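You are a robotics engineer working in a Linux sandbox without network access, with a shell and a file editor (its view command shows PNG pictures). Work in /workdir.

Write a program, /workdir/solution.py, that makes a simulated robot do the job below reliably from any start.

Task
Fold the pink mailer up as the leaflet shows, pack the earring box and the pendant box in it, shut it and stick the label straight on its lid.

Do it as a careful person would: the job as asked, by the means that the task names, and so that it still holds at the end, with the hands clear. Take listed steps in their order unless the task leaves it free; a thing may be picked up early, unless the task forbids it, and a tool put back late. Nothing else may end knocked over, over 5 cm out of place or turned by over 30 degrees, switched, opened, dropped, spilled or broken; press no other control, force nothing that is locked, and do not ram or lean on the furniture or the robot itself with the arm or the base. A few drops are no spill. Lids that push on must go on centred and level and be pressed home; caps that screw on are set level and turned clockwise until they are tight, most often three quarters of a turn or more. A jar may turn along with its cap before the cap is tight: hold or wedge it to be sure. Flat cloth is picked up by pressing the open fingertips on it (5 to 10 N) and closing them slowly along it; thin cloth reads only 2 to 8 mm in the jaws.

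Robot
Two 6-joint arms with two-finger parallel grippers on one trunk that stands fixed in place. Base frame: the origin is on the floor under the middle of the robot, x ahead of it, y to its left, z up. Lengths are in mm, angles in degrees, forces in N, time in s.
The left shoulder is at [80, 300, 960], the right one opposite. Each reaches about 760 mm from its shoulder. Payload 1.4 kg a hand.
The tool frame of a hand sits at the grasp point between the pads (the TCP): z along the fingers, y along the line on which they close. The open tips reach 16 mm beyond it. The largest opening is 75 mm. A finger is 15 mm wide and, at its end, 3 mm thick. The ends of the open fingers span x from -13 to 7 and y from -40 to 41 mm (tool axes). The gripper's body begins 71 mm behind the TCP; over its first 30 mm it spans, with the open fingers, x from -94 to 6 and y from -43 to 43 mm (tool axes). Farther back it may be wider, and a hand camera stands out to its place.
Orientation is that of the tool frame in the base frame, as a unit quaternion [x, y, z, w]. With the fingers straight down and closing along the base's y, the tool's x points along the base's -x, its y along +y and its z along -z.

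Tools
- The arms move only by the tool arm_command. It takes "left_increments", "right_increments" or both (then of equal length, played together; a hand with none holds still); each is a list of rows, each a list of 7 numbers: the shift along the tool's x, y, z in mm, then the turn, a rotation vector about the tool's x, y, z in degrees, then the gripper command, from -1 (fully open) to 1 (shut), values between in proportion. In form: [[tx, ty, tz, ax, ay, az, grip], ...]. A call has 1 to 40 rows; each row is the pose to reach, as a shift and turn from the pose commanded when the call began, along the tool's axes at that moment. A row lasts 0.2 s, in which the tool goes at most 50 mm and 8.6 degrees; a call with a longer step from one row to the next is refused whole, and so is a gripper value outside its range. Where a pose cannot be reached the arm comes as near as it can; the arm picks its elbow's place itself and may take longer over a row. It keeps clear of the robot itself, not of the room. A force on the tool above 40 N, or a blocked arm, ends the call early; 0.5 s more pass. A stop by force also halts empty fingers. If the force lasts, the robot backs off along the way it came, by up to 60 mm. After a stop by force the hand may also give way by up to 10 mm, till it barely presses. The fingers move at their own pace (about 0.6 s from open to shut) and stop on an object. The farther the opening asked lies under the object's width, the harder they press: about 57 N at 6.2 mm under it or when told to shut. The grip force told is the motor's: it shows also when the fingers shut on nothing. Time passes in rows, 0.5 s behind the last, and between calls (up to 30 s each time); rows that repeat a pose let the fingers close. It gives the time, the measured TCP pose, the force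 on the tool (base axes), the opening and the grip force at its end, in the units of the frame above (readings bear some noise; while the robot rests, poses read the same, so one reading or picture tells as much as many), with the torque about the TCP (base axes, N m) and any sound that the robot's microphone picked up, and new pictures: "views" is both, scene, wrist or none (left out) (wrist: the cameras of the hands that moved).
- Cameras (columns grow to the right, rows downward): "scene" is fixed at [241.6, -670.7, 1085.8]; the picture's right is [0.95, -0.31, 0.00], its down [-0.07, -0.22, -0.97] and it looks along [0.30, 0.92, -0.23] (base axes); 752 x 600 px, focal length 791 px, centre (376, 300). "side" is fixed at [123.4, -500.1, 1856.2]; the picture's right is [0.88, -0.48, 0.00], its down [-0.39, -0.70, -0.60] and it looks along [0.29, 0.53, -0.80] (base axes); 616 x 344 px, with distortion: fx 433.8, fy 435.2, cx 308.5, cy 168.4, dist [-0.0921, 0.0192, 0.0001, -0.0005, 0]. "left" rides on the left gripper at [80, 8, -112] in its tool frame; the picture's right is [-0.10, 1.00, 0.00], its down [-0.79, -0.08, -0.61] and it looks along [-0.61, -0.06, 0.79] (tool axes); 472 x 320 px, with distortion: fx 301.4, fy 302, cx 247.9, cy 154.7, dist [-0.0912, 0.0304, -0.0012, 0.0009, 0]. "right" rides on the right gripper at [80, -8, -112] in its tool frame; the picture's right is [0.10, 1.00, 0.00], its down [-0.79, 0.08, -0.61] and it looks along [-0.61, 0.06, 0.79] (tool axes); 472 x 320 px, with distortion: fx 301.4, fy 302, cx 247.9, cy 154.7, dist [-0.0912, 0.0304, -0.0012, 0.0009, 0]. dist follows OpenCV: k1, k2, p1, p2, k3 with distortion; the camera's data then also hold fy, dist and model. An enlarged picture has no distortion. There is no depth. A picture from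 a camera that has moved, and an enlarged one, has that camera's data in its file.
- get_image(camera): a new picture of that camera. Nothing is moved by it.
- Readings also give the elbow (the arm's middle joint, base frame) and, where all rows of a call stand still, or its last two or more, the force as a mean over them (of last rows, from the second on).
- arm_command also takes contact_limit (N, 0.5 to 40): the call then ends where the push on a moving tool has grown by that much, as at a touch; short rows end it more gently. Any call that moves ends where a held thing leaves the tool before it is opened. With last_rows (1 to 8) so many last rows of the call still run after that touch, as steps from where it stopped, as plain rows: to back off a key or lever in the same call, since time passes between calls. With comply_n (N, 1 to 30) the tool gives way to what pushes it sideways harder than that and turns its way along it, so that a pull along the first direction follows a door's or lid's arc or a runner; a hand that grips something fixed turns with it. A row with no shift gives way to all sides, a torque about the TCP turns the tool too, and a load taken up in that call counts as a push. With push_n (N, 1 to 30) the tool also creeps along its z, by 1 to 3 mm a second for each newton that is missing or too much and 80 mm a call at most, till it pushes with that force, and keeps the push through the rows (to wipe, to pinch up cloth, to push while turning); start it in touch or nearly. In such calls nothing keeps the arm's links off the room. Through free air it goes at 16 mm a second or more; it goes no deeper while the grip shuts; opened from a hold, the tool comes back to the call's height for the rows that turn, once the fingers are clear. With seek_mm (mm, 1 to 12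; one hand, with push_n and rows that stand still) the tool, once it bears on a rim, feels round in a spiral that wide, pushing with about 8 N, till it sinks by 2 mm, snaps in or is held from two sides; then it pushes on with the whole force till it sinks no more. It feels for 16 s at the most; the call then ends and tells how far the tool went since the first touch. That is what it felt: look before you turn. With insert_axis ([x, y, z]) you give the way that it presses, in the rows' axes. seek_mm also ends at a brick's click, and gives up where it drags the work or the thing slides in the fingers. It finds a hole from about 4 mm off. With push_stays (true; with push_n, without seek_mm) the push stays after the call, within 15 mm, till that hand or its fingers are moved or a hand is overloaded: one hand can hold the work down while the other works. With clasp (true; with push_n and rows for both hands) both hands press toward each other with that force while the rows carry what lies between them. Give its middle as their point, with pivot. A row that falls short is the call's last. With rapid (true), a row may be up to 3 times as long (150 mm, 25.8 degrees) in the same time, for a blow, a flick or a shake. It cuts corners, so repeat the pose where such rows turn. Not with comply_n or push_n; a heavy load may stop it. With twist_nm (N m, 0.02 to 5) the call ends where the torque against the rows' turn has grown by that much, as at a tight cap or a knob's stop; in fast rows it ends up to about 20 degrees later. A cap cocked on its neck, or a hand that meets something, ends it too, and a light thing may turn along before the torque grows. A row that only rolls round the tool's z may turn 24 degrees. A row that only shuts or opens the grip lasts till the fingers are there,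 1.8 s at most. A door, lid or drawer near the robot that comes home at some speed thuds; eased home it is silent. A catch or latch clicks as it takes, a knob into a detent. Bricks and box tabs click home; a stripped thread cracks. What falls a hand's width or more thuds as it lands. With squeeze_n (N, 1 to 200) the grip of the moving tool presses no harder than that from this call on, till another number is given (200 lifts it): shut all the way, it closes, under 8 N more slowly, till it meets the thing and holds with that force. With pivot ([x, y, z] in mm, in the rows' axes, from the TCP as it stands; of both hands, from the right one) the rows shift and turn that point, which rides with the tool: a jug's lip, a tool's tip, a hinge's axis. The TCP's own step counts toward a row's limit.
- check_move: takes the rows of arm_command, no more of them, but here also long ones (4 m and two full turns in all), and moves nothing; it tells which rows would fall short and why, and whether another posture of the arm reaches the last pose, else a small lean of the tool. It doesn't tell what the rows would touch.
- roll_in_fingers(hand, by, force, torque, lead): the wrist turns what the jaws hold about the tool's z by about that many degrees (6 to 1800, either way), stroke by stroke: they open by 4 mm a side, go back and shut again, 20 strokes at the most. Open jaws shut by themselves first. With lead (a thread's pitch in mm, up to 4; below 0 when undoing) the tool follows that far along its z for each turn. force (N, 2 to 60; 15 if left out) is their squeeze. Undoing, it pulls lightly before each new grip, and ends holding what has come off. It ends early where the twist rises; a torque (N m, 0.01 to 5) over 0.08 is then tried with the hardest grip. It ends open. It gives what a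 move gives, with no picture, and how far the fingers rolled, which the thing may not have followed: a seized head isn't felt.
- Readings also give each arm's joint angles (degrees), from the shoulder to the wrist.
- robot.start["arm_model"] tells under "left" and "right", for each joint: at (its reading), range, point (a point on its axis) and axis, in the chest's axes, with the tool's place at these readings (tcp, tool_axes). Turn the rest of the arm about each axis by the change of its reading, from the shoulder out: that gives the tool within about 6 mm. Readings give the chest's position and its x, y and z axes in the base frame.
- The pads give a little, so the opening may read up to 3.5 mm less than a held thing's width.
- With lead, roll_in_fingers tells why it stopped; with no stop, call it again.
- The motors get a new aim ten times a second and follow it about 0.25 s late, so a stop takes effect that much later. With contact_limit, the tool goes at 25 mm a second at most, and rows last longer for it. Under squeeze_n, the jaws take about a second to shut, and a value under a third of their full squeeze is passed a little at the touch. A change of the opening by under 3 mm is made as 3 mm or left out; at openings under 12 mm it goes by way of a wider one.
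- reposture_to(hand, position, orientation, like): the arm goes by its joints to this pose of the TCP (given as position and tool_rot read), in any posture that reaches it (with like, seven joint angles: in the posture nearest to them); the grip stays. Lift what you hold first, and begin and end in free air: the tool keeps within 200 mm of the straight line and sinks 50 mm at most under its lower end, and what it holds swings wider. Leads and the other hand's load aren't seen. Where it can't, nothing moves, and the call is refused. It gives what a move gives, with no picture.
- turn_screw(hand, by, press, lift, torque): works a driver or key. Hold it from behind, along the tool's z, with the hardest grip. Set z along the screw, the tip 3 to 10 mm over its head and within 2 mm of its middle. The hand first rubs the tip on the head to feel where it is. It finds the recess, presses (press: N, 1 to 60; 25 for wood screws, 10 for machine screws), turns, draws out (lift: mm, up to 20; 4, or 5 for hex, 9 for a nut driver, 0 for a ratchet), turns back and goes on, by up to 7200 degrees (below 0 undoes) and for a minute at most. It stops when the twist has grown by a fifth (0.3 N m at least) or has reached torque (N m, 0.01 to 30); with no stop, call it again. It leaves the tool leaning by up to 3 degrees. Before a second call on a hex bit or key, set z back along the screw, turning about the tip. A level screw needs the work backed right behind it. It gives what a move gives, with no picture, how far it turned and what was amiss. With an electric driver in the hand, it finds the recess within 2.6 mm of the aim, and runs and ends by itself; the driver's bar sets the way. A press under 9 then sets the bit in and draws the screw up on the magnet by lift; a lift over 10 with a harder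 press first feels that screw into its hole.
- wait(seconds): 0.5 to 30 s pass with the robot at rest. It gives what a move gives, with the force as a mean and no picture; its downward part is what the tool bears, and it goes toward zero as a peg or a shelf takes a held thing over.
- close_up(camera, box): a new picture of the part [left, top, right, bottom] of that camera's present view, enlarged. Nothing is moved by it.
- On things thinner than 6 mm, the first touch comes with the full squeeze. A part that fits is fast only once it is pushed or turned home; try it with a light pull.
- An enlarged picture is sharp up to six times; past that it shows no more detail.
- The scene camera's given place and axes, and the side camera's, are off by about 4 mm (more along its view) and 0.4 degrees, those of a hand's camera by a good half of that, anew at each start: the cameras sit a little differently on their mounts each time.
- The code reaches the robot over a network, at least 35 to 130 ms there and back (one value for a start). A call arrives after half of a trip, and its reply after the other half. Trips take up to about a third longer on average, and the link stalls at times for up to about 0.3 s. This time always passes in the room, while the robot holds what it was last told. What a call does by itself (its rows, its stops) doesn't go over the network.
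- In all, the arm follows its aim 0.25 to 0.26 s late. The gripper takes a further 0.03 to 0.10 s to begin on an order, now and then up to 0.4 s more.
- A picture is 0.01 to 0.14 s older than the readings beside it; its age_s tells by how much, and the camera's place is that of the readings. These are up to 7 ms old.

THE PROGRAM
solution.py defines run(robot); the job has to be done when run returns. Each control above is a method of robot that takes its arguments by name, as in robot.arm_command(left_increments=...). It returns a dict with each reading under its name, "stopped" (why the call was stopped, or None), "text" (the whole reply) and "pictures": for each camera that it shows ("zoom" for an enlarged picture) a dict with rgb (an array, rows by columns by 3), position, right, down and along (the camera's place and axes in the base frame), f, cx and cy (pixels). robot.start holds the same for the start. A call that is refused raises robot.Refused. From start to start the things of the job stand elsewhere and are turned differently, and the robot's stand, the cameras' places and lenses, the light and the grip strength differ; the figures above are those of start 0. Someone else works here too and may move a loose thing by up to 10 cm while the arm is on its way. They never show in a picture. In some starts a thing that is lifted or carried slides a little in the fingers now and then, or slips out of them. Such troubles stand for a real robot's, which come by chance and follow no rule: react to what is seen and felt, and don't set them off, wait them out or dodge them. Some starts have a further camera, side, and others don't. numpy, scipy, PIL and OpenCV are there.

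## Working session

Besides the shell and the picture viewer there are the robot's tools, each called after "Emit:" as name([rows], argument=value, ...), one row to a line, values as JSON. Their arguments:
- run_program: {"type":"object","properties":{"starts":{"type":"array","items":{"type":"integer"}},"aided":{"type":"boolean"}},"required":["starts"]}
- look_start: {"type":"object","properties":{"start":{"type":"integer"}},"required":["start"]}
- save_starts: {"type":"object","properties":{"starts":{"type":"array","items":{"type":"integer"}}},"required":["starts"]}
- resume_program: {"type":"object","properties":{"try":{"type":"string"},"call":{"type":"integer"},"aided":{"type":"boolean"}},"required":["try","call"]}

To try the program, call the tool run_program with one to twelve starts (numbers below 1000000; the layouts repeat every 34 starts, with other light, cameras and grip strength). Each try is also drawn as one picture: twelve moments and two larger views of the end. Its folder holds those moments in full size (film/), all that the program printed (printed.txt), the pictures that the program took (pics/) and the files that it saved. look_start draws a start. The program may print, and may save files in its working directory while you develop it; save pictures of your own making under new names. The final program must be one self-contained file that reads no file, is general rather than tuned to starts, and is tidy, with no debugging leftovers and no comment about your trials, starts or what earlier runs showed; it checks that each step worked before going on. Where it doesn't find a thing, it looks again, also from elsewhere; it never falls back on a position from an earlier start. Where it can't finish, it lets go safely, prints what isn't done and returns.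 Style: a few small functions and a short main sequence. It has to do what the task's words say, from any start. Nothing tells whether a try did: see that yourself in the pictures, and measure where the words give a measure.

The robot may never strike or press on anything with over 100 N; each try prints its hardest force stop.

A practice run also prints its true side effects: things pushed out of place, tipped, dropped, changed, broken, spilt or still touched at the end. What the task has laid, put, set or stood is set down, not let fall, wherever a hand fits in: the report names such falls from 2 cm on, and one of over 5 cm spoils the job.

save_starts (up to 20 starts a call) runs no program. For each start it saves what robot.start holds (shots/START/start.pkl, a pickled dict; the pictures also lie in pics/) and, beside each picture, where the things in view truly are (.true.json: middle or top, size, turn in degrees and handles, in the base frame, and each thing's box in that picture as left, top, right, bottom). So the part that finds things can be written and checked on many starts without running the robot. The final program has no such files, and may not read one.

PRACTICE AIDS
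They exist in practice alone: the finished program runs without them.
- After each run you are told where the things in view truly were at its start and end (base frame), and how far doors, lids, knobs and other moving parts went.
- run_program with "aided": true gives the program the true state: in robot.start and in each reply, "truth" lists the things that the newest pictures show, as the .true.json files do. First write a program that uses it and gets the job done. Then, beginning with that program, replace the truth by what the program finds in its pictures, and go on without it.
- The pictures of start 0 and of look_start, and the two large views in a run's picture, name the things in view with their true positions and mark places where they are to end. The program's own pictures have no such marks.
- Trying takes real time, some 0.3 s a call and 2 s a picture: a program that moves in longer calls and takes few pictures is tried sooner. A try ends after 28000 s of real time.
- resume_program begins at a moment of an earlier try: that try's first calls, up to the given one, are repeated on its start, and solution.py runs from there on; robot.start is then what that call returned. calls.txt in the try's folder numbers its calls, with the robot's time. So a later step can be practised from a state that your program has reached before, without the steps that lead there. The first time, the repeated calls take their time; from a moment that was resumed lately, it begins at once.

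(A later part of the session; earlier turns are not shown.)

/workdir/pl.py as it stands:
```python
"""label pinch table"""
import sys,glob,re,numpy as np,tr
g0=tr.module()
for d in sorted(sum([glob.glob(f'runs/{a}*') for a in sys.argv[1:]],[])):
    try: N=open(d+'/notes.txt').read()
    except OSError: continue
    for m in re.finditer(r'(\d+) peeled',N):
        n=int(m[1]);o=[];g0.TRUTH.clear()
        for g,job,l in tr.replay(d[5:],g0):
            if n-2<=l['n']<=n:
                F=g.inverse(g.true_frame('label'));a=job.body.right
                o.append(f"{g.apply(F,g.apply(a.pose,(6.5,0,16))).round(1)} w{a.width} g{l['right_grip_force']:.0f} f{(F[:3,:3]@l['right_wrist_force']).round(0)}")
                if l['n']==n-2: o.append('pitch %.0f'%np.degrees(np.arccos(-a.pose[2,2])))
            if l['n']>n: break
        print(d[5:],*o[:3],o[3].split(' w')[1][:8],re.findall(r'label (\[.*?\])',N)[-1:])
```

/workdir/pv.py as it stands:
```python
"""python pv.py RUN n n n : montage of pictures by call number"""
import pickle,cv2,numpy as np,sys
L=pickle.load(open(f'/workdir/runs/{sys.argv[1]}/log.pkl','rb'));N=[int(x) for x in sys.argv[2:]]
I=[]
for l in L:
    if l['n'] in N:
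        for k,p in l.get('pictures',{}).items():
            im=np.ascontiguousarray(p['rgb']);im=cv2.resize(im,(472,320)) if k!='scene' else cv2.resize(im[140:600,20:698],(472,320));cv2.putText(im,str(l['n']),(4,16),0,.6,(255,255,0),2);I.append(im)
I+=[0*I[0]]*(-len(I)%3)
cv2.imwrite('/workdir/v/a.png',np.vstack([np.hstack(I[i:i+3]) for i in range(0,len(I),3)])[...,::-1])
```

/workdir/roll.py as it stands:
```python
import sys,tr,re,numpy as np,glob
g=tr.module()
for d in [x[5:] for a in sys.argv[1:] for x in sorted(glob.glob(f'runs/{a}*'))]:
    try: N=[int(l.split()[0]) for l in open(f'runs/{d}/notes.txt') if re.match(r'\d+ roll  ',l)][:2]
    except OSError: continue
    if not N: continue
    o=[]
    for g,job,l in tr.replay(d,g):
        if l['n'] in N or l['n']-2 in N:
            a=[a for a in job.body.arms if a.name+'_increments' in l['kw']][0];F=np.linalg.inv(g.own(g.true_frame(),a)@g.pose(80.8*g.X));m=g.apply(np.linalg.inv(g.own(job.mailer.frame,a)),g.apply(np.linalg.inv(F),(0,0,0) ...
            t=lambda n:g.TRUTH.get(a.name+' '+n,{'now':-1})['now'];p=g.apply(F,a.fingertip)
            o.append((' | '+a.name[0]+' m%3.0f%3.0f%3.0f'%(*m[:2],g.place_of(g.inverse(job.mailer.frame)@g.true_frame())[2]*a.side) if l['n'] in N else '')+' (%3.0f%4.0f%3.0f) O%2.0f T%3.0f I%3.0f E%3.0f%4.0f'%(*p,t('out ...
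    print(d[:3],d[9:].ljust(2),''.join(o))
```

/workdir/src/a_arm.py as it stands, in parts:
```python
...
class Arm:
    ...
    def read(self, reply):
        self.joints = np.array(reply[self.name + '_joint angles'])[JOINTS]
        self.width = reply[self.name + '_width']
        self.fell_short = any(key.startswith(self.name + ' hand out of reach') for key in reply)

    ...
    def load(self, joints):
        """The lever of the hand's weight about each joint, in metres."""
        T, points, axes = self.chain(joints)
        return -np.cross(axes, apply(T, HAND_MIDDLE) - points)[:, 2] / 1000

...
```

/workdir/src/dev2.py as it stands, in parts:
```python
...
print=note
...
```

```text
truly, at the end (base frame, mm): pink mailer middle [411.0, 3.0, 741.0], turned -101.0 degrees; earring box middle [421.0, 38.0, 751.0], turned 79.0 degrees; pink mailer inside top [415.0, 3.0, 742.0], turned -101.0 degrees; label middle [417.0, -23.0, 799.0], turned -101.0 degrees; pink mailer right wall top middle [396.0, -74.0, 799.0], turned to 89.4 degrees (shut 90.0, open 0.0); pink mailer left wall top middle [426.0, 81.0, 799.0], turned to 89.4 degrees (shut 90.0, open 0.0); pink mailer right outer wall middle [396.0, -76.0, 770.0], turned to 89.5 degrees (shut 90.0, open 0.0); pink mailer left front ear middle [397.0, 86.0, 769.0], turned to 89.4 degrees (shut 90.0, open 0.0); pink mailer right front ear middle [368.0, -68.0, 769.0], turned to 89.4 degrees (shut 90.0, open 0.0); pink mailer right inner wall middle [397.0, -71.0, 771.0], turned to 89.9 degrees (shut 90.0, open 0.0); pink mailer right lid wing middle [398.0, -67.0, 775.0], turned to 90.9 degrees (shut 90.0, open 0.0); daisy clay bead middle [435.0, 370.0, 748.0], turned -90.0 degrees; pink mailer right back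 ear middle [424.0, -79.0, 768.0], turned to 89.5 degrees (shut 90.0, open 0.0); pink mailer left outer wall middle [426.0, 83.0, 770.0], turned to 89.5 degrees (shut 90.0, open 0.0); pink mailer left lid wing middle [425.0, 75.0, 775.0], turned to 89.0 degrees (shut 90.0, open 0.0); pink mailer left inner wall middle [425.0, 78.0, 771.0], turned to 89.9 degrees (shut 90.0, open 0.0)
truly, parts that move: pink mailer tuck flap turns from 90 (shut) to 0 (open) degrees: -0 at the start, -0.2 to 127.4 on the way, 88.1 at the end; pink mailer left back ear turns from 90 (shut) to 0 (open) degrees: 0 at the start, -0.5 to 172 on the way, 89.5 at the end; pink mailer left inner wall turns from 90 (shut) to 0 (open) degrees: -0 at the start, -0 to 104.8 on the way, 89.9 at the end; pink mailer lid turns from 90 (shut) to 0 (open) degrees: -0 at the start, -36.5 to 91.5 on the way, 91.5 at the end; pink mailer right lid wing turns from 90 (shut) to 0 (open) degrees: 0 at the start, 0 to 172.1 on the way, 90.9 at the end; pink mailer left wall top turns from 90 (shut) to 0 (open) degrees: -0 at the start, -0 to 102.3 on the way, 89.4 at the end; pink mailer left lid wing turns from 90 (shut) to 0 (open) degrees: 0 at the start, 0 to 172.1 on the way, 89 at the end; pink mailer left outer wall turns from 90 (shut) to 0 (open) degrees: -0 at the start, -0.5 to 90.4 on the way, 89.5 at the end
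362 DONE

start 49: the program ran to its end; ended at 895 s after 348 calls; force stops 0; side effects: none; picture: runs/101_start49/film.png
truly, at the start (base frame, mm): pink mailer middle [452.0, 169.0, 741.0], turned -105.0 degrees; earring box middle [316.0, 375.0, 749.0], turned 5.0 degrees; pink mailer inside top [456.0, 168.0, 742.0], turned -105.0 degrees; pendant box middle [411.0, 347.0, 750.0], turned 61.0 degrees; label middle [505.0, -232.0, 802.0], turned -98.0 degrees; pink mailer front wall middle [376.0, 190.0, 741.0], turned to 0.0 degrees (shut 90.0, open 0.0); pink mailer left front ear middle [404.0, 287.0, 741.0], turned to -0.0 degrees (shut 90.0, open 0.0); pink mailer right front ear middle [350.0, 93.0, 741.0], turned to 0.0 degrees (shut 90.0, open 0.0); daisy clay bead middle [385.0, 420.0, 748.0], turned -90.0 degrees; pink mailer right inner wall middle [406.0, 3.0, 741.0], turned to 0.0 degrees (shut 90.0, open 0.0); pink mailer left outer wall middle [482.0, 275.0, 741.0], turned to -0.0 degrees (shut 90.0, open 0.0); pink mailer right wall top middle [415.0, 33.0, 741.0], turned to 0.0 degrees (shut 90.0, open 0.0); pink mailer left wall top middle [490.0, 305.0, 741.0], turned to 0.0 degrees (shut 90.0, open 0.0); pink mailer right outer wall middle [423.0, 63.0, 741.0], turned to -0.0 degrees (shut 90.0, open 0.0); pink mailer left inner wall middle [498.0, 334.0, 741.0], turned to 0.0 degrees (shut 90.0, open 0.0); white clay bead middle [455.0, 420.0, 745.0], turned -90.0 degrees
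truly, at the end (base frame, mm): pink mailer middle [374.0, 52.0, 741.0], turned -94.0 degrees; earring box middle [372.0, 91.0, 751.0], turned -95.0 degrees; pendant box middle [373.0, 23.0, 751.0], turned 85.0 degrees; label middle [379.0, 25.0, 798.0], turned -95.0 degrees; pink mailer left wall top middle [379.0, 130.0, 799.0], turned to 88.2 degrees (shut 90.0, open 0.0); pink mailer right wall top middle [368.0, -27.0, 799.0], turned to 89.7 degrees (shut 90.0, open 0.0); pink mailer left front ear middle [350.0, 132.0, 769.0], turned to 89.4 degrees (shut 90.0, open 0.0); daisy clay bead middle [385.0, 420.0, 748.0], turned -90.0 degrees; pink mailer right front ear middle [339.0, -25.0, 769.0], turned to 89.4 degrees (shut 90.0, open 0.0); pink mailer right outer wall middle [368.0, -29.0, 770.0], turned to 89.5 degrees (shut 90.0, open 0.0); pink mailer left outer wall middle [379.0, 133.0, 770.0], turned to 89.5 degrees (shut 90.0, open 0.0); pink mailer left lid wing middle [378.0, 125.0, 775.0], turned to 89.0 degrees (shut 90.0, open 0.0); pink mailer left inner wall middle [378.0, 128.0, 771.0], turned to 91.1 degrees (shut 90.0, open 0.0); pink mailer right inner wall middle [369.0, -24.0, 771.0], turned to 89.6 degrees (shut 90.0, open 0.0); pink mailer right lid wing middle [369.0, -20.0, 775.0], turned to 90.7 degrees (shut 90.0, open 0.0); pink mailer left back ear middle [407.0, 128.0, 768.0], turned to 89.5 degrees (shut 90.0, open 0.0)
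truly, parts that move: pink mailer front wall turns from 90 (shut) to 0 (open) degrees: 0 at the start, 0 to 163.4 on the way, 89.3 at the end; pink mailer left front ear turns from 90 (shut) to 0 (open) degrees: -0 at the start, -77 to 172.1 on the way, 89.4 at the end; pink mailer right front ear turns from 90 (shut) to 0 (open) degrees: 0 at the start, -77 to 172.1 on the way, 89.4 at the end; pink mailer right inner wall turns from 90 (shut) to 0 (open) degrees: 0 at the start, 0 to 104.9 on the way, 89.6 at the end; pink mailer left outer wall turns from 90 (shut) to 0 (open) degrees: -0 at the start, -0 to 90.4 on the way, 89.5 at the end; pink mailer right wall top turns from 90 (shut) to 0 (open) degrees: 0 at the start, 0 to 100.4 on the way, 89.7 at the end; pink mailer left wall top turns from 90 (shut) to 0 (open) degrees: 0 at the start, 0 to 100.2 on the way, 88.2 at the end; pink mailer right outer wall turns from 90 (shut) to 0 (open) degrees: -0 at the start, -2.2 to 89.7 on the way, 89.5 at the end
348 DONE

start 50: the program ran to its end; ended at 1097 s after 432 calls; force stops 0; side effects: none; picture: runs/101_start50/film.png
truly, at the start (base frame, mm): pink mailer middle [325.0, -59.0, 741.0], turned -91.0 degrees; earring box middle [264.0, 232.0, 749.0], turned -43.0 degrees; pink mailer inside top [329.0, -59.0, 742.0], turned -91.0 degrees; pendant box middle [484.0, 196.0, 749.0], turned -83.0 degrees; label middle [462.0, -241.0, 802.0], turned -122.0 degrees; label stand middle [463.0, -242.0, 771.0], turned -122.0 degrees; pink mailer right wall top middle [323.0, -200.0, 741.0], turned to -0.0 degrees (shut 90.0, open 0.0); pink mailer right back ear middle [402.0, -161.0, 741.0], turned to 0.0 degrees (shut 90.0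, open 0.0); pink mailer right outer wall middle [324.0, -169.0, 741.0], turned to -0.0 degrees (shut 90.0, open 0.0); pink mailer right inner wall middle [323.0, -231.0, 741.0], turned to -0.0 degrees (shut 90.0, open 0.0); pink mailer right lid wing middle [484.0, -155.0, 741.0], turned to 0.0 degrees (shut 90.0, open 0.0); pink mailer right front ear middle [246.0, -158.0, 741.0], turned to -0.0 degrees (shut 90.0, open 0.0); pink mailer back wall middle [405.0, -60.0, 741.0], turned to -0.0 degrees (shut 90.0, open 0.0); pink mailer left front ear middle [248.0, 43.0, 741.0], turned to -0.0 degrees (shut 90.0, open 0.0); pink mailer left wall top middle [327.0, 82.0, 741.0], turned to -0.0 degrees (shut 90.0, open 0.0); pink mailer left outer wall middle [327.0, 51.0, 741.0], turned to -0.0 degrees (shut 90.0, open 0.0)
truly, at the end (base frame, mm): pink mailer middle [374.0, 8.0, 741.0], turned -103.0 degrees; earring box middle [381.0, 44.0, 751.0], turned -14.0 degrees; pink mailer inside top [378.0, 7.0, 742.0], turned -103.0 degrees; pendant box middle [370.0, -20.0, 751.0], turned -107.0 degrees; label middle [375.0, -17.0, 798.0], turned -104.0 degrees; daisy clay bead middle [335.0, 370.0, 748.0], turned -90.0 degrees; pink mailer right wall top middle [356.0, -69.0, 799.0], turned to 88.5 degrees (shut 90.0, open 0.0); pink mailer left wall top middle [392.0, 84.0, 799.0], turned to 87.8 degrees (shut 90.0, open 0.0); label stand middle [463.0, -242.0, 771.0], turned -122.0 degrees; pink mailer left front ear middle [364.0, 91.0, 769.0], turned to 89.4 degrees (shut 90.0, open 0.0); pink mailer right outer wall middle [355.0, -71.0, 770.0], turned to 89.5 degrees (shut 90.0, open 0.0); pink mailer right front ear middle [328.0, -62.0, 769.0], turned to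 89.4 degrees (shut 90.0, open 0.0); pink mailer right inner wall middle [357.0, -66.0, 771.0], turned to 90.7 degrees (shut 90.0, open 0.0); pink mailer right lid wing middle [357.0, -63.0, 775.0], turned to 90.7 degrees (shut 90.0, open 0.0); white clay bead middle [405.0, 370.0, 745.0], turned -90.0 degrees; pink mailer right back ear middle [383.0, -75.0, 768.0], turned to 89.5 degrees (shut 90.0, open 0.0)
truly, parts that move: pink mailer right wall top turns from 90 (shut) to 0 (open) degrees: -0 at the start, -0 to 100.4 on the way, 88.5 at the end; pink mailer right back ear turns from 90 (shut) to 0 (open) degrees: 0 at the start, -1.7 to 172 on the way, 89.5 at the end; pink mailer right outer wall turns from 90 (shut) to 0 (open) degrees: -0 at the start, -0.1 to 89.7 on the way, 89.5 at the end; pink mailer right inner wall turns from 90 (shut) to 0 (open) degrees: -0 at the start, -0 to 104.5 on the way, 90.7 at the end; pink mailer right lid wing turns from 90 (shut) to 0 (open) degrees: 0 at the start, 0 to 172.1 on the way, 90.7 at the end; pink mailer right front ear turns from 90 (shut) to 0 (open) degrees: -0 at the start, -74.4 to 172.1 on the way, 89.4 at the end; pink mailer back wall turns from 90 (shut) to 0 (open) degrees: -0 at the start, -0.8 to 91.3 on the way, 91.2 at the end; pink mailer left front ear turns from 90 (shut) to 0 (open) degrees: -0 at the start, -74.4 to 172.1 on the way, 89.4 at the end
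432 DONE

start 51: the program ran to its end; ended at 964 s after 362 calls; force stops 0; side effects: none; picture: runs/101_start51/film.png
truly, at the start (base frame, mm): pink mailer middle [463.0, -6.0, 741.0], turned -114.0 degrees; earring box middle [377.0, 197.0, 749.0], turned 133.0 degrees; pink mailer inside top [467.0, -8.0, 742.0], turned -114.0 degrees; pendant box middle [655.0, 124.0, 749.0], turned 138.0 degrees; label middle [552.0, -367.0, 802.0], turned -62.0 degrees; pink mailer right front ear middle [350.0, -66.0, 741.0], turned to -0.0 degrees (shut 90.0, open 0.0); pink mailer right wall top middle [405.0, -135.0, 741.0], turned to -0.0 degrees (shut 90.0, open 0.0); pink mailer right inner wall middle [392.0, -163.0, 741.0], turned to -0.0 degrees (shut 90.0, open 0.0); pink mailer right outer wall middle [418.0, -106.0, 741.0], turned to -0.0 degrees (shut 90.0, open 0.0); pink mailer front wall middle [391.0, 27.0, 741.0], turned to 0.0 degrees (shut 90.0, open 0.0); pink mailer right back ear middle [493.0, -130.0, 741.0], turned to 0.0 degrees (shut 90.0, open 0.0); pink mailer left front ear middle [434.0, 118.0, 741.0], turned to -0.0 degrees (shut 90.0, open 0.0); pink mailer back wall middle [536.0, -39.0, 741.0], turned to -0.0 degrees (shut 90.0, open 0.0); daisy clay bead middle [435.0, 270.0, 748.0], turned -90.0 degrees; pink mailer left outer wall middle [509.0, 94.0, 741.0], turned to -0.0 degrees (shut 90.0, open 0.0); pink mailer right lid wing middle [570.0, -158.0, 741.0], turned to 0.0 degrees (shut 90.0, open 0.0)
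truly, at the end (base frame, mm): pink mailer middle [424.0, -24.0, 741.0], turned -78.0 degrees; earring box middle [415.0, 11.0, 751.0], turned -169.0 degrees; pink mailer inside top [428.0, -23.0, 742.0], turned -78.0 degrees; pendant box middle [432.0, -53.0, 751.0], turned 101.0 degrees; label middle [433.0, -44.0, 798.0], turned -78.0 degrees; daisy clay bead middle [435.0, 270.0, 748.0], turned -90.0 degrees; pink mailer left wall top middle [408.0, 53.0, 799.0], turned to 89.0 degrees (shut 90.0, open 0.0); brass spacer bead middle [435.0, 330.0, 744.0], turned -90.0 degrees; pink mailer left outer wall middle [407.0, 55.0, 770.0], turned to 89.5 degrees (shut 90.0, open 0.0); pink mailer left front ear middle [379.0, 47.0, 769.0], turned to 89.4 degrees (shut 90.0, open 0.0); pink mailer right wall top middle [441.0, -101.0, 799.0], turned to 87.7 degrees (shut 90.0, open 0.0); pink mailer right front ear middle [412.0, -107.0, 769.0], turned to 89.4 degrees (shut 90.0, open 0.0); pink mailer left inner wall middle [408.0, 50.0, 771.0], turned to 90.3 degrees (shut 90.0, open 0.0); pink mailer left lid wing middle [409.0, 47.0, 775.0], turned to 91.3 degrees (shut 90.0, open 0.0); pink mailer left back ear middle [436.0, 59.0, 768.0], turned to 89.5 degrees (shut 90.0, open 0.0); pink mailer right outer wall middle [441.0, -103.0, 770.0], turned to 89.5 degrees (shut 90.0, open 0.0)
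truly, parts that move: pink mailer right front ear turns from 90 (shut) to 0 (open) degrees: -0 at the start, -76.8 to 172.1 on the way, 89.4 at the end; pink mailer right wall top turns from 90 (shut) to 0 (open) degrees: -0 at the start, -0 to 100.7 on the way, 87.7 at the end; pink mailer right inner wall turns from 90 (shut) to 0 (open) degrees: -0 at the start, -0 to 103.5 on the way, 91.6 at the end; pink mailer right outer wall turns from 90 (shut) to 0 (open) degrees: -0 at the start, -0 to 89.7 on the way, 89.5 at the end; pink mailer front wall turns from 90 (shut) to 0 (open) degrees: 0 at the start, 0 to 163.4 on the way, 89.4 at the end; pink mailer right back ear turns from 90 (shut) to 0 (open) degrees: 0 at the start, 0 to 172 on the way, 89.5 at the end; pink mailer left front ear turns from 90 (shut) to 0 (open) degrees: -0 at the start, -76.8 to 172.1 on the way, 89.4 at the end; pink mailer back wall turns from 90 (shut) to 0 (open) degrees: -0 at the start, -1.2 to 91.9 on the way, 90.9 at the end
362 DONE
```

```bash
cd /workdir; python ns.py 101; python ns.py 101 45:180:260 | cut -c1-2500; python tr.py 101_start45 195 208; python pl.py 101 | cut -c1-150
```

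```text
== 101_start34 47 calibrated 0.95 | 358 err [3.6 0.7 1.1] | 358 DONE
== 101_start36 47 calibrated 0.97 | 249 pack the pendant box: the left fingers stand 29.0 mm apart | 387 DONE
== 101_start38 47 calibrated 0.94 | 73 crease a back ear: the ear slipped off the fingertip | 264 pack the earring box: the left fingers stand 0.0 mm apart | 396 err [2. 4.7 1.] | 396 DONE
== 101_start40 47 calibrated 0.96 | 401 DONE
== 101_start41 47 calibrated 0.96 | 390 DONE
== 101_start43 47 calibrated 0.97 | 336 err [3.3 -1. -0.2] | 336 DONE
== 101_start45 47 calibrated 0.96 | 113 stand the front wall up: the flap did not go over | 157 err [2.6 -1.2 -0.1] | 283 stand the back wall up and roll a side wall: the mailer is not clear to see | 305 stand the back wall up and roll a side wall: the mailer is not clear to see | 327 stand the back wall up and roll a side wall: the mailer is not clear to see | 349 stand the back wall up and roll a side wall: the mailer is not clear to see | 349 GAVE UP stand the back wall up and roll a side wall
== 101_start46 47 calibrated 0.97 | 362 DONE
== 101_start47 47 calibrated 0.95 | 361 DONE
== 101_start49 47 calibrated 0.95 | 116 err [2.7 1.2 0.2] | 229 astray: 6.8 | 248 astray: 7.6 | 348 err [2.6 0.6 1.1] | 348 DONE
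== 101_start50 47 calibrated 0.94 | 117 SHORT right row 34 (row 34: the arm would meet the robot's body; short by 3.0 mm and 0 | 279 pack the pendant box: the left fingers stand 37.1 mm apart | 432 DONE
== 101_start51 47 calibrated 0.97 | 362 DONE
== 101_start45 183 fold a front ear in 0.00 [1] | 188 flat 4.6 F89 rFE172 M346,85,-89 | rFE91 | 197 fold a front ear in 0.00 [-1] | 202 flat 5.1 lFE172 | lFE91 M346,82,-89 | 211 crease the other back ear 0.00 [1] | 217 under [39.6 -1.4 4.6] F92 rBE8 M340,88,-89 | 218 arc 67 0.6 [23.9 -1.3 33.9] rBE48 | 219 arc 102 0.6 [-12.6 -0.3 39.3] rBE98 | 220 arc 125 0.6 [-25. -1.6 31.3] rBE122 | 221 arc 160 0.6 [-37.9 -4.3 10.6] rBE166 | 222 flat [-36.4 -5.6 5.7] rBE172 | rBE96 M343,88,-88 | 232 stand the back wall up and roll a side wall 0.07 [1] | 242 back up B86 lBE92 rBE90 M348,83,-90 | 246 under [121.1 -12. 2.7] B76 lBE86 rO6 rT3 rI3 M346,85,-83 | 247 roll rBE97 rO90 rT60 rI56 | 250 pinched 5.4 lBE89 rBE90 rI121 M343,84,-87 | 252 seated 5.4 | 254 pinched 8.0 rT57 | 256 seated 5.4 B79 rT60 M343,81,-87 | 258 pinched 5.6 rT56 rI124 | 260 seated 5.4
195 get  
196 get  
197 get  
198 arm r[ 68.1 -52.7 102.9] want[ 70. -50. 103.] w35.0 g0.0 f[0. 1. 3.]  
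199 arm r[ 51.8 -52.6  38.2] want[ 51. -49.  40.] w1.6 g58.7 f[ 2. -2.  2.]  
200 arm l[-90.4 -95.7  26.4] want[-91. -93.  25.] w0.0 g45.3 f[-0. -1.  2.]  
201 arm l[-61.  -23.3  24.6] want[-61. -22.  25.] w40.8 g0.3 f[-1.  1.  2.] lFE133 
202 arm l[-54.3 -48.8  24.2] want[-52. -51.  25.] w5.1 g58.9 f[-2.  3. -0.] lFE172 
203 arm l[-99.9 -27.4  23.3] want[-100.  -26.   25.] w50.1 g0.1 f[ 1.  3. -3.] lFE91 
204 arm l[-99.3 -24.1 109.7] want[-100.  -26.  110.] w50.1 g0.1 f[ 1.  0. -2.]  
205 arm r[ 50.7 -53.5  36.8] want[ 50. -51.  40.] w32.1 g0.0 f[1. 1. 1.]  
206 arm r[ 65.9 -52.  113.1] want[ 67. -51. 113.] w32.1 g0.0 f[-1. -1. -4.]  
207 arm l[-238.9  -31.1  148.7] want[-241.  -31.  150.] w0.0 g45.3 f[-0.  1. -1.]  
208 arm r[239.4 -40.9 150.7] want[238. -41. 150.] w0.0 g43.2 f[-1.  2. -0.]  
101_start34 [  8.7 -23.3  66.9] w26.0 g0 f[-0. -1. -4.] pitch 47 [  9.4 -28.3  95.1] w0.0 g56 f[-0. -1.  0.] 0.0 g56  ['[ 3.6  8.1 -1. ]']
101_start36 [ 11.8 -26.2  68. ] w26.9 g0 f[-0. -0. -3.] pitch 47 [ 11.1 -29.7  91.1] w0.2 g52 f[-1. -1.  1.] 0.2 g52  ['[0.4 8.  0. ]']
101_start38 [  8.9 -22.2  67.4] w25.9 g0 f[ 1. -1. -3.] pitch 47 [  8.9 -25.2  97.4] w0.3 g50 f[-0.  1.  0.] 0.3 g50  ['[ 4.1 10.6 -1. ]']
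101_start40 [ -6.6 -20.8  66.5] w26.0 g0 f[ 1. -1. -3.] pitch 36 [ -8.  -23.3  80.7] w0.2 g51 f[ 1.  0. -1.] 0.2 g51  ['[ 2.7  0.4 -0. ]']
101_start41 [ -9.7 -25.1  66.1] w26.0 g0 f[-0. -0. -3.] pitch 36 [-11.9 -28.9  80.6] w0.2 g57 f[-1. -1. -0.] 0.2 g56  ['[1.6 2.6 0. ]']
101_start43 [  9.7 -27.1  68.3] w27.4 g0 f[ 0. -1. -3.] pitch 47 [  9.7 -31.2  96.3] w0.0 g49 f[ 0. -1.  2.] 0.0 g49  ['[ 2.5  8.2 -1. ]']
101_start46 [  6.8 -25.7  68.4] w29.0 g0 f[-0. -1. -2.] pitch 47 [  5.9 -30.7  98.5] w0.0 g54 f[1. 0. 1.] 0.0 g54  ['[ 2.4 10.9  0. ]']
101_start47 [  8.3 -22.2  68.9] w28.0 g0 f[ 1. -1. -3.] pitch 46 [  8.8 -24.8  74.7] w0.2 g60 f[ 0. -0.  0.] 0.2 g60  ['[2.3 0.6 0. ]']
101_start49 [  7.8 -20.2  68.4] w29.1 g0 f[-2. -1. -3.] pitch 47 [  7.9 -23.8  93.6] w0.3 g53 f[-0. -0.  1.] 0.3 g53  ['[ 4.6  6.9 -1. ]']
101_start50 [ 10.6 -25.1  69.4] w27.9 g0 f[-1. -0. -3.] pitch 47 [ 10.7 -30.4  85.5] w0.0 g57 f[ 1. -0.  0.] 0.0 g57  ['[ 2.1  6.6 -1. ]']
101_start51 [ -6.7 -22.5  70.5] w27.0 g0 f[-0. -1. -2.] pitch 36 [ -7.4 -27.1  82.4] w0.2 g59 f[-1. -1. -1.] 0.2 g59  ['[-0.6  4.6  0. ]']
```

```bash
cd /workdir && python tr.py 101_start45 240 262 | cut -c1-140; python ns.py 101 45:100:183 | cut -c1-2500; python roll.py 101 | cut -c1-200; python pv.py 101_start45 230 231 232 268 269 270
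```

```text
240 arm r[240.3 -39.3 149.5] want[240. -40. 150.] w0.0 g45.5 f[-2.  2.  0.]  
241 arm l[-77.4  26.5  25.4] want[-80.  25.  20.] w1.1 g58.7 f[-1. -2.  9.] B92 M342,85,-90 
242 arm l[-77.6  29.   30.1] want[-82.  21.  23.] w1.1 g58.9 f[ 1. -1. -2.] B86 lBE92 M348,83,-90 
243 arm r[217.4  -7.5   7.8] want[218.  -7.   8.] w0.0 g45.5 f[-0. -0.  2.] M345,83,-89 
244 arm l[-80.7  29.3  24. ] want[-79.  28.  23.] w2.5 g1.0 f[ 1. -1.  5.] lBE87 lO6 M347,87,-86 
245 arm r[198.6 -33.3   2.9] want[189. -29.   8.] w0.0 g45.3 f[ 6. -5.  8.] B75 rO-3 M346,86,-83 
246 arm l[-78.7  33.   20.7] want[-76.  33.  23.] w1.1 g58.3 f[-3.  0.  4.] lO1 rO6 rT3 rI3 
247 arm r[ 36.5 -13.7  44.2] want[ 40. -15.  38.] w46.4 g1.0 f[ 3. -3.  4.] rBE97 rO90 rT60 rI56 
248 arm l[-78.4  34.4  21.9] want[-75.  33.  23.] w1.0 g59.1 f[-2. -0.  3.]  
249 arm r[ 51.1 -12.8  17.3] want[ 56. -15.  12.] w30.2 g0.6 f[ 3. -2.  2.] rBE90 rT53 rI100 
250 arm r[ 77.3 -14.1  12.9] want[76. -9. 14.] w5.4 g59.8 f[ 2. -1.  2.] rT59 rI121 M343,84,-87 
251 arm r[ 77.2 -13.3   8.2] want[76. -9.  8.] w7.5 g5.2 f[ 1. -0. 10.] B78 
252 arm r[ 78.5 -12.7   8.7] want[ 76. -10.   8.] w5.4 g59.0 f[ 1. -1.  5.]  
253 arm r[ 52.4 -13.1  11.9] want[ 54. -14.  12.] w29.9 g0.5 f[-4.  3. -3.] rT50 rI106 M346,82,-85 
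254 arm r[ 76.7 -14.1  11.5] want[75. -8. 14.] w8.0 g5.5 f[ 3. -1.  0.] lBE90 rT57 rI121 M343,83,-88 
255 arm r[ 77.2 -15.    6.2] want[73. -8.  8.] w7.2 g6.2 f[ 1. -1.  9.]  
256 arm r[ 77.7 -15.7   6.1] want[73. -9.  8.] w5.4 g59.2 f[ 1. -1.  3.] rT60 
257 arm r[ 53.2 -13.9  11.4] want[ 53. -12.  12.] w29.6 g0.3 f[-3.  3. -2.] lBE87 rT51 rI105 
258 arm r[ 78.1 -13.9   9.8] want[71. -7. 14.] w5.6 g40.2 f[3. 0. 1.] rT56 rI124 M342,79,-88 
259 arm r[ 78.9 -14.3   5.7] want[72. -9.  8.] w6.4 g5.4 f[ 2. -1.  9.]  
260 arm r[ 77.6 -15.2   5.7] want[72. -9.  8.] w5.4 g59.3 f[1. 0. 2.]  
261 arm r[ 52.5 -12.4  12. ] want[ 54. -12.  12.] w29.7 g0.1 f[-3.  2. -2.] rT46 rI110 M345,82,-86 
262 arm r[58.8 -2.  68. ] want[58.  1. 70.] w32.9 g0.2 f[ 1. -0. -3.] lBE93 rO79 rT34 rI75 M337,85,-91 
== 101_start45 102 stand the front wall up 0.00 [1, 15] | 104 held 0.7 [77.5 38.8 3.5] | 108 under [52. -0.4 4.5] B7 M366,35,-56 | 109 arc 67 2.4 [43.5 -4.7 32.3] F6 B15 M370,36,-54 | 110 arc 102 4.8 [21.9 -14.3 30.] F10 lBE93 M386,45,-50 | 111 arc 125 6.0 [10.1 -18.3 14.5] B12 M395,51,-48 | 112 arc 160 6.2 [11.2 -18.6 1.7] F3 | 113 flat [11.6 -18.2 1.1] | 113 stand the front wall up: the flap did not go over | 122 fit pink 600 403 F-0 B2 M425,66,-42 | 122 room here 4.26 best 0.00 of 1000 | 122 slide right [425. 64. -42.] [395. 94. -52.] | lBE90 M392,95,-51 | 135 stand the front wall up 0.00 [1, 27] | 137 held 1.0 [77.9 43.2 3.] | 141 under [51.9 -0.1 4.3] F5 lBE95 lO3 M390,98,-49 | 142 arc 67 0.5 [26.8 -1.5 41.1] F50 B5 M393,99,-47 | 143 arc 102 0.5 [-9.2 -2.1 47.] F93 lBE92 | 144 arc 125 0.5 [-26.5 -1.3 39.3] F120 | 145 arc 160 1.0 [-40.4 -1.1 23.9] F146 B2 lFE-12 lO0 rFE-12 | 146 flat [-42.8 1.9 18.3] F154 lFE-34 rFE-34 M396,99,-46 | F94 lFE-40 lBE89 rFE-40 M402,93,-49 | 157 err [2.6 -1.2 -0.1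] | 157 room here 2.23 best 0.00 of 1000 | 157 slide left [403. 90. -49.] [358. 90. -89.] | lFE-33 M361,88,-89 | 171 room here 0.21 best 0.00 of 1000 | 171 slide left [362. 86. -89.] [347. 86. -89.] | M343,83,-90 | 183 fold a front ear in 0.00 [1]
101 34  | l m -1 -4  0 (-43  -2 43) O89 T100 I 14 E 91  91 (-30  -1 17) O89 T101 I 51 E 91  91 | r m -5 -2 -0 (-38  -4 44) O89 T100 I 14 E 91  90 (-25  -2 19) O89 T100 I 51 E 90  90
101 36  | l m -3 -6 -2 (-42   1 44) O88 T100 I 13 E 91  91 (-28   2 18) O89 T100 I 51 E 90  90 | r m -3 -2  0 (-42  -4 44) O88 T100 I 14 E 90  90 (-29  -4 17) O89 T100 I 52 E 90  90
101 38  | r m 48 10  7 (-43  -3 44) O90 T101 I 12 E 91  91 (-28  -2 20) O90 T102 I 48 E 91  90 | l m -4  0  1 (-41  -5 44) O88 T100 I 12 E 90  90 (-28  -4 20) O89 T100 I 49 E 90  90
101 40  | l m-16-16 32 (-43  -3 42) O89 T100 I 14 E 91  91 (-29  -3 17) O90 T101 I 51 E 91  91 | r m 11 58 -0 (-43  -3 44) O89 T100 I 14 E 91  91 (-29  -2 18) O89 T101 I 52 E 90  90
101 41  | l m -3 -4 -0 (-41  -1 44) O90 T101 I 12 E 91  91 (-27   2 18) O90 T102 I 49 E 90  91 | r m -4 -1  1 (-41  -4 44) O89 T100 I 13 E 90  92 (-28  -3 18) O89 T100 I 52 E 90  90
101 43  | l m -2 -4 -0 (-43  -2 42) O90 T101 I 15 E 91  91 (-30  -0 18) O90 T102 I 49 E 91  91 | r m -5  0  1 (-41  -4 45) O88 T100 I 14 E 90  91 (-27  -4 18) O89 T100 I 52 E 90  90
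101 45  | r m  0 10  5 (-44 -14 44) O90 T 60 I 56 E 91  97 (-30 -13 17) O89 T 53 I100 E 91  90
101 46  | l m -3  1  1 (-42  -5 43) O90 T100 I 13 E 91  91 (-29  -4 19) O90 T102 I 47 E 91  90 | r m -2  1  1 (-44  -6 43) O89 T100 I 14 E 91  91 (-28  -4 18) O90 T101 I 53 E 90  91
101 47  | l m -3 -4 -1 (-41  -1 43) O88 T100 I 13 E 91  90 (-27   0 17) O89 T100 I 52 E 90  90 | r m -4 -1  1 (-42  -5 45) O88 T100 I 14 E 91  90 (-28  -3 20) O89 T100 I 50 E 90  90
101 49  | l m -2 -6  0 (-42   5 45) O89 T100 I 12 E 91  91 (-30   6 19) O89 T100 I 51 E 90  90 | r m -7 -1 -1 (-38  -3 46) O88 T100 I 14 E 90  90 (-24  -3 18) O89 T100 I 55 E 90  90
101 50  | l m -3  4  1 (-42  -8 45) O89 T100 I 14 E 91  91 (-28  -7 18) O89 T100 I 52 E 91  90 | r m-22 21 -4 (-40  -4 47) O89 T100 I 12 E 91  90 (-28  -4 21) O89 T100 I 49 E 90  90
101 51  | l m-42-92-31 (-43   3 43) O89 T100 I 13 E 91  91 (-28   5 19) O90 T103 I 47 E 91  91 | r m -3 -2 -1 (-40  -3 43) O89 T101 I 16 E 91  91 (-28  -2 18) O89 T101 I 53 E 90  90
```

View /workdir/v/a.png

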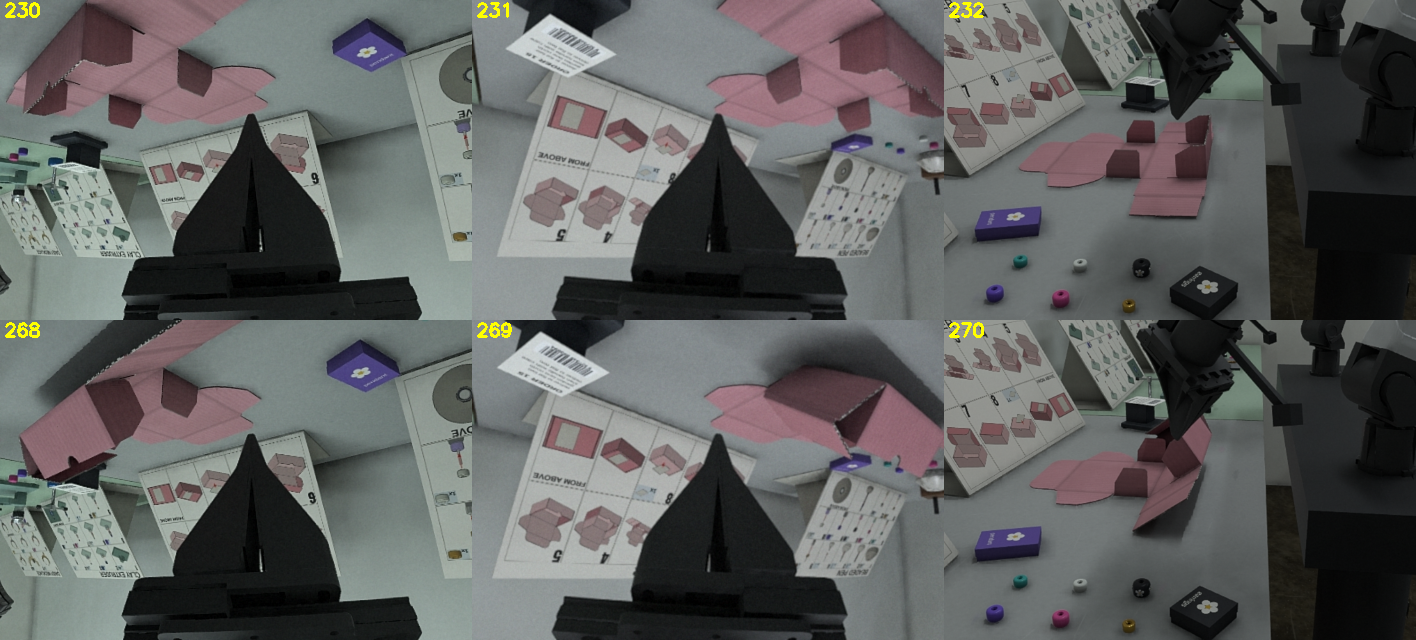

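```bash
cd /workdir && cat > sl.py <<'EOF'
"""slack grips"""
import sys,glob,pickle,re,numpy as np
for d in sorted(sum([glob.glob(f'runs/{a}*') for a in sys.argv[1:]],[])):
    try: L=pickle.load(open(d+'/log.pkl','rb'));N=open(d+'/notes.txt').read().split('\n')
    except OSError: continue
    out=[];prev={};sq={}
    for l in L[1:]:
        if 'left_grip_force' not in l: continue
        for h,s in zip(('left','right'),l['state']):
            if h+'_increments' in l['kw'] and 'squeeze_n' in l['kw']: sq[h]=l['kw']['squeeze_n']
            w,g=l[h+'_width'],l[h+'_grip_force'];p=prev.get(h)
            if p and s[6]==0 and p[2]==0 and p[0]>.15 and p[1]>12 and (g<0.5*p[1] and sq.get(h,200)>10 or w<0.3*p[0] and p[0]>.5):
                nx=[x for x in N if x.split() and x.split()[0].isdigit() and int(x.split()[0])>=l['n']][:1]
                out.append(f"{l['n']}{h[0]} w{p[0]}>{w} g{g:.0f} ({nx[0].split()[1]})")
            prev[h]=(w,g,s[6])
        if l.get('stopped'): out.append(f"{l['n']} STOP "+l['stopped'][8:60])
    if out: print(d[5:],'; '.join(out))
EOF
python sl.py 097 098 099 100 101
```

```text
099_start14 204 STOP in row 2 (left hand): the held thing left the tool; 
099_start31 372 STOP in row 3 (right hand): the held thing left the tool;
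100_start47 341 STOP in row 1 (right hand): the force on the tool passed ; 356 STOP in row 1 (right hand): the force on the tool passed 
101_start45 244l w1.1>2.5 g1 (under)
```

```bash
cd /workdir && python - <<'EOF'
import pickle,numpy as np
L=pickle.load(open('runs/101_start45/log.pkl','rb'))
for l in L:
    if l['n'] in (105,106,107,108,138,139,140,141,214,215,216,217,243,244,245,246):
        T={t['name'].replace('pink mailer ',''):t for t in l.get('truth',[])}
        print(l['n'],l['time_s'],[k[0] for k in l['kw']],l['left_width'],l['left_grip_force'],{k:T[k]['centre'][2] for k in ('pink mailer','front wall','right inner wall','right back ear') if k in T})
EOF
python tr.py 101_start45 104 109 | cut -c1-140;python tr.py 101_start45 213 218 | cut -c1-140; python tr.py 099_start14 200 207 | cut -c1-140;  python tr.py 099_start31 369 375 label| cut -c1-140
```

```text
105 245.0 ['r'] 0.7 58.9 {'pink mailer': 741.0, 'front wall': 741.0}
106 247.6 ['l'] 0.8 58.5 {'pink mailer': 753.0, 'front wall': 754.0}
107 249.3 ['r'] 0.7 59.7 {'pink mailer': 752.0, 'front wall': 751.0}
108 251.9 ['l'] 0.7 58.9 {'pink mailer': 742.0, 'front wall': 745.0}
138 340.1 ['r'] 1.0 59.4 {'pink mailer': 741.0, 'front wall': 742.0}
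139 342.6 ['l'] 1.0 58.7 {'pink mailer': 766.0, 'front wall': 776.0}
140 344.3 ['r'] 1.0 58.7 {'pink mailer': 765.0, 'front wall': 776.0}
141 346.7 ['l'] 1.0 59.1 {'pink mailer': 748.0, 'front wall': 755.0}
214 553.0 ['r'] 1.5 58.8 {'pink mailer': 742.0, 'front wall': 773.0, 'right inner wall': 743.0, 'right back ear': 741.0}
215 554.3 ['l'] 1.5 59.0 {'pink mailer': 749.0, 'front wall': 778.0, 'right inner wall': 766.0, 'right back ear': 760.0}
216 556.1 ['r'] 1.5 59.2 {'pink mailer': 750.0, 'front wall': 778.0, 'right inner wall': 768.0, 'right back ear': 761.0}
217 557.4 ['l'] 1.5 58.9 {'pink mailer': 742.0, 'front wall': 770.0, 'right inner wall': 741.0, 'right back ear': 745.0}
243 628.0 ['r'] 1.1 59.1 {'pink mailer': 742.0, 'front wall': 770.0, 'right inner wall': 744.0}
244 629.0 ['l'] 2.5 1.0 {'pink mailer': 750.0, 'front wall': 779.0, 'right inner wall': 770.0}
245 630.7 ['r'] 1.0 58.3 {'pink mailer': 750.0, 'front wall': 778.0, 'right inner wall': 764.0}
246 631.8 ['l'] 1.1 58.3 {'pink mailer': 741.0, 'front wall': 770.0, 'right inner wall': 754.0}
104 arm l[-77.8  38.7   3.5] want[-78.  41.   1.] w0.7 g59.4 f[-1. -0.  9.]  
105 arm r[  25.6 -130.4    7. ] want[  27. -129.    7.] w0.0 g42.7 f[-0. -0.  3.]  
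106 arm l[-77.   38.3  27.1] want[-76.  38.  28.] w0.8 g58.5 f[ 0. -0. -3.] lBE86 M367,32,-58 
107 arm r[  31.1 -110.2    4.8] want[  30. -105.    7.] w0.0 g43.2 f[-1. -3.  2.]  
108 arm l[-78.5  36.5   6.6] want[-72.  38.   1.] w0.7 g58.9 f[-0.  0. 19.] B7 lBE92 M366,35,-56 
109 arm r[  31.  -106.4   32.3] want[ 28. -85.  43.] w0.0 g42.5 f[ 0. -8.  1.] F6 B15 M370,36,-54 
213 arm l[-46.8 -50.5  36.7] want[-47. -48.  40.] w1.5 g59.2 f[0. 0. 1.]  
214 arm r[145.3  72.5   5.5] want[149.  75.   6.] w0.0 g42.5 f[0. 1. 3.]  
215 arm l[-50.6 -50.8  36.9] want[-43. -48.  44.] w1.5 g59.0 f[ 1. -1.  3.] F91 lO5 M345,94,-88 
216 arm r[128.8  73.5   7.8] want[131.  73.   6.] w0.0 g43.0 f[ 3. -3.  1.]  
217 arm l[-47.4 -50.4  34.8] want[-42. -44.  40.] w1.5 g58.9 f[-2.  0.  0.] lO1 rBE8 M340,88,-89 
218 arm r[113.   76.9  33.9] want[108.  78.  33.] w0.0 g43.0 f[ 2.  1. -1.] rBE48 
200 arm r[75.6 33.7 23. ] want[74. 32. 23.] w1.1 g52.0 f[ 3. -2.  6.] lO9 lT5 lI4 rO1 
201 arm l[-47.4   6.5  42.7] want[-47.   1.  38.] w44.1 g1.4 f[-3. -3.  2.] lO89 lT100 lI22 
202 arm r[76.9 34.7 24.2] want[74. 32. 23.] w1.1 g52.2 f[ 4. -2.  2.]  
203 arm l[-65.1   9.4  24.2] want[-63.  -6.  12.] w28.1 g3.8 f[-6. -4.  5.] lI63 M407,-6,-96 
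204 arm l[-72.9   8.6  21.2] want[-81.  -3.  14.] w19.9 g1.2 f[-0.  0. -1.] M406,-2,-95 stopped in row 2 (left hand): the held thing left th
205 arm l[-77.8   7.9  22. ] want[-80.   0.  14.] w8.0 g47.1 f[-1. -1.  0.] r[77.3 34.6 24.4] want[77. 32. 23.] w1.1 g51.8 f[ 1. -1.  2.] lT
206 arm l[-78.2   7.5  12.4] want[-80.   0.   8.] w9.7 g6.6 f[0. 1. 9.]  
207 arm l[-78.8   8.5  11.4] want[-79.   1.   8.] w6.1 g52.0 f[ 0. -0.  3.] lI105 
369 get  
370 arm r[  9.4 -56.7  65.9] want[  8. -56.  66.] w28.9 g0.0 f[ 1. -0.  2.]  
371 arm r[  7.2 -25.3  64.8] want[  8. -25.  63.] w28.9 g0.0 f[ 5. -2.  1.]  
372 arm r[  4.7 -24.6  68.4] want[  9. -27.  63.] w7.2 g0.0 f[-0. -2.  0.]  stopped in row 3 (right hand): the held thing left the tool; the
373 arm l[-193.8 -391.8  148.7] want[-191. -390.  150.] w0.0 g39.8 f[-0.  1.  0.] r[  4.4 -23.6  69.8] want[  8. -28.  63.] w0.4 g50.4 f[ 2.
374 arm r[  3.8 -14.2 132.8] want[  3. -15. 132.] w0.4 g49.8 f[-0. -0. -3.]  
375 get  
```

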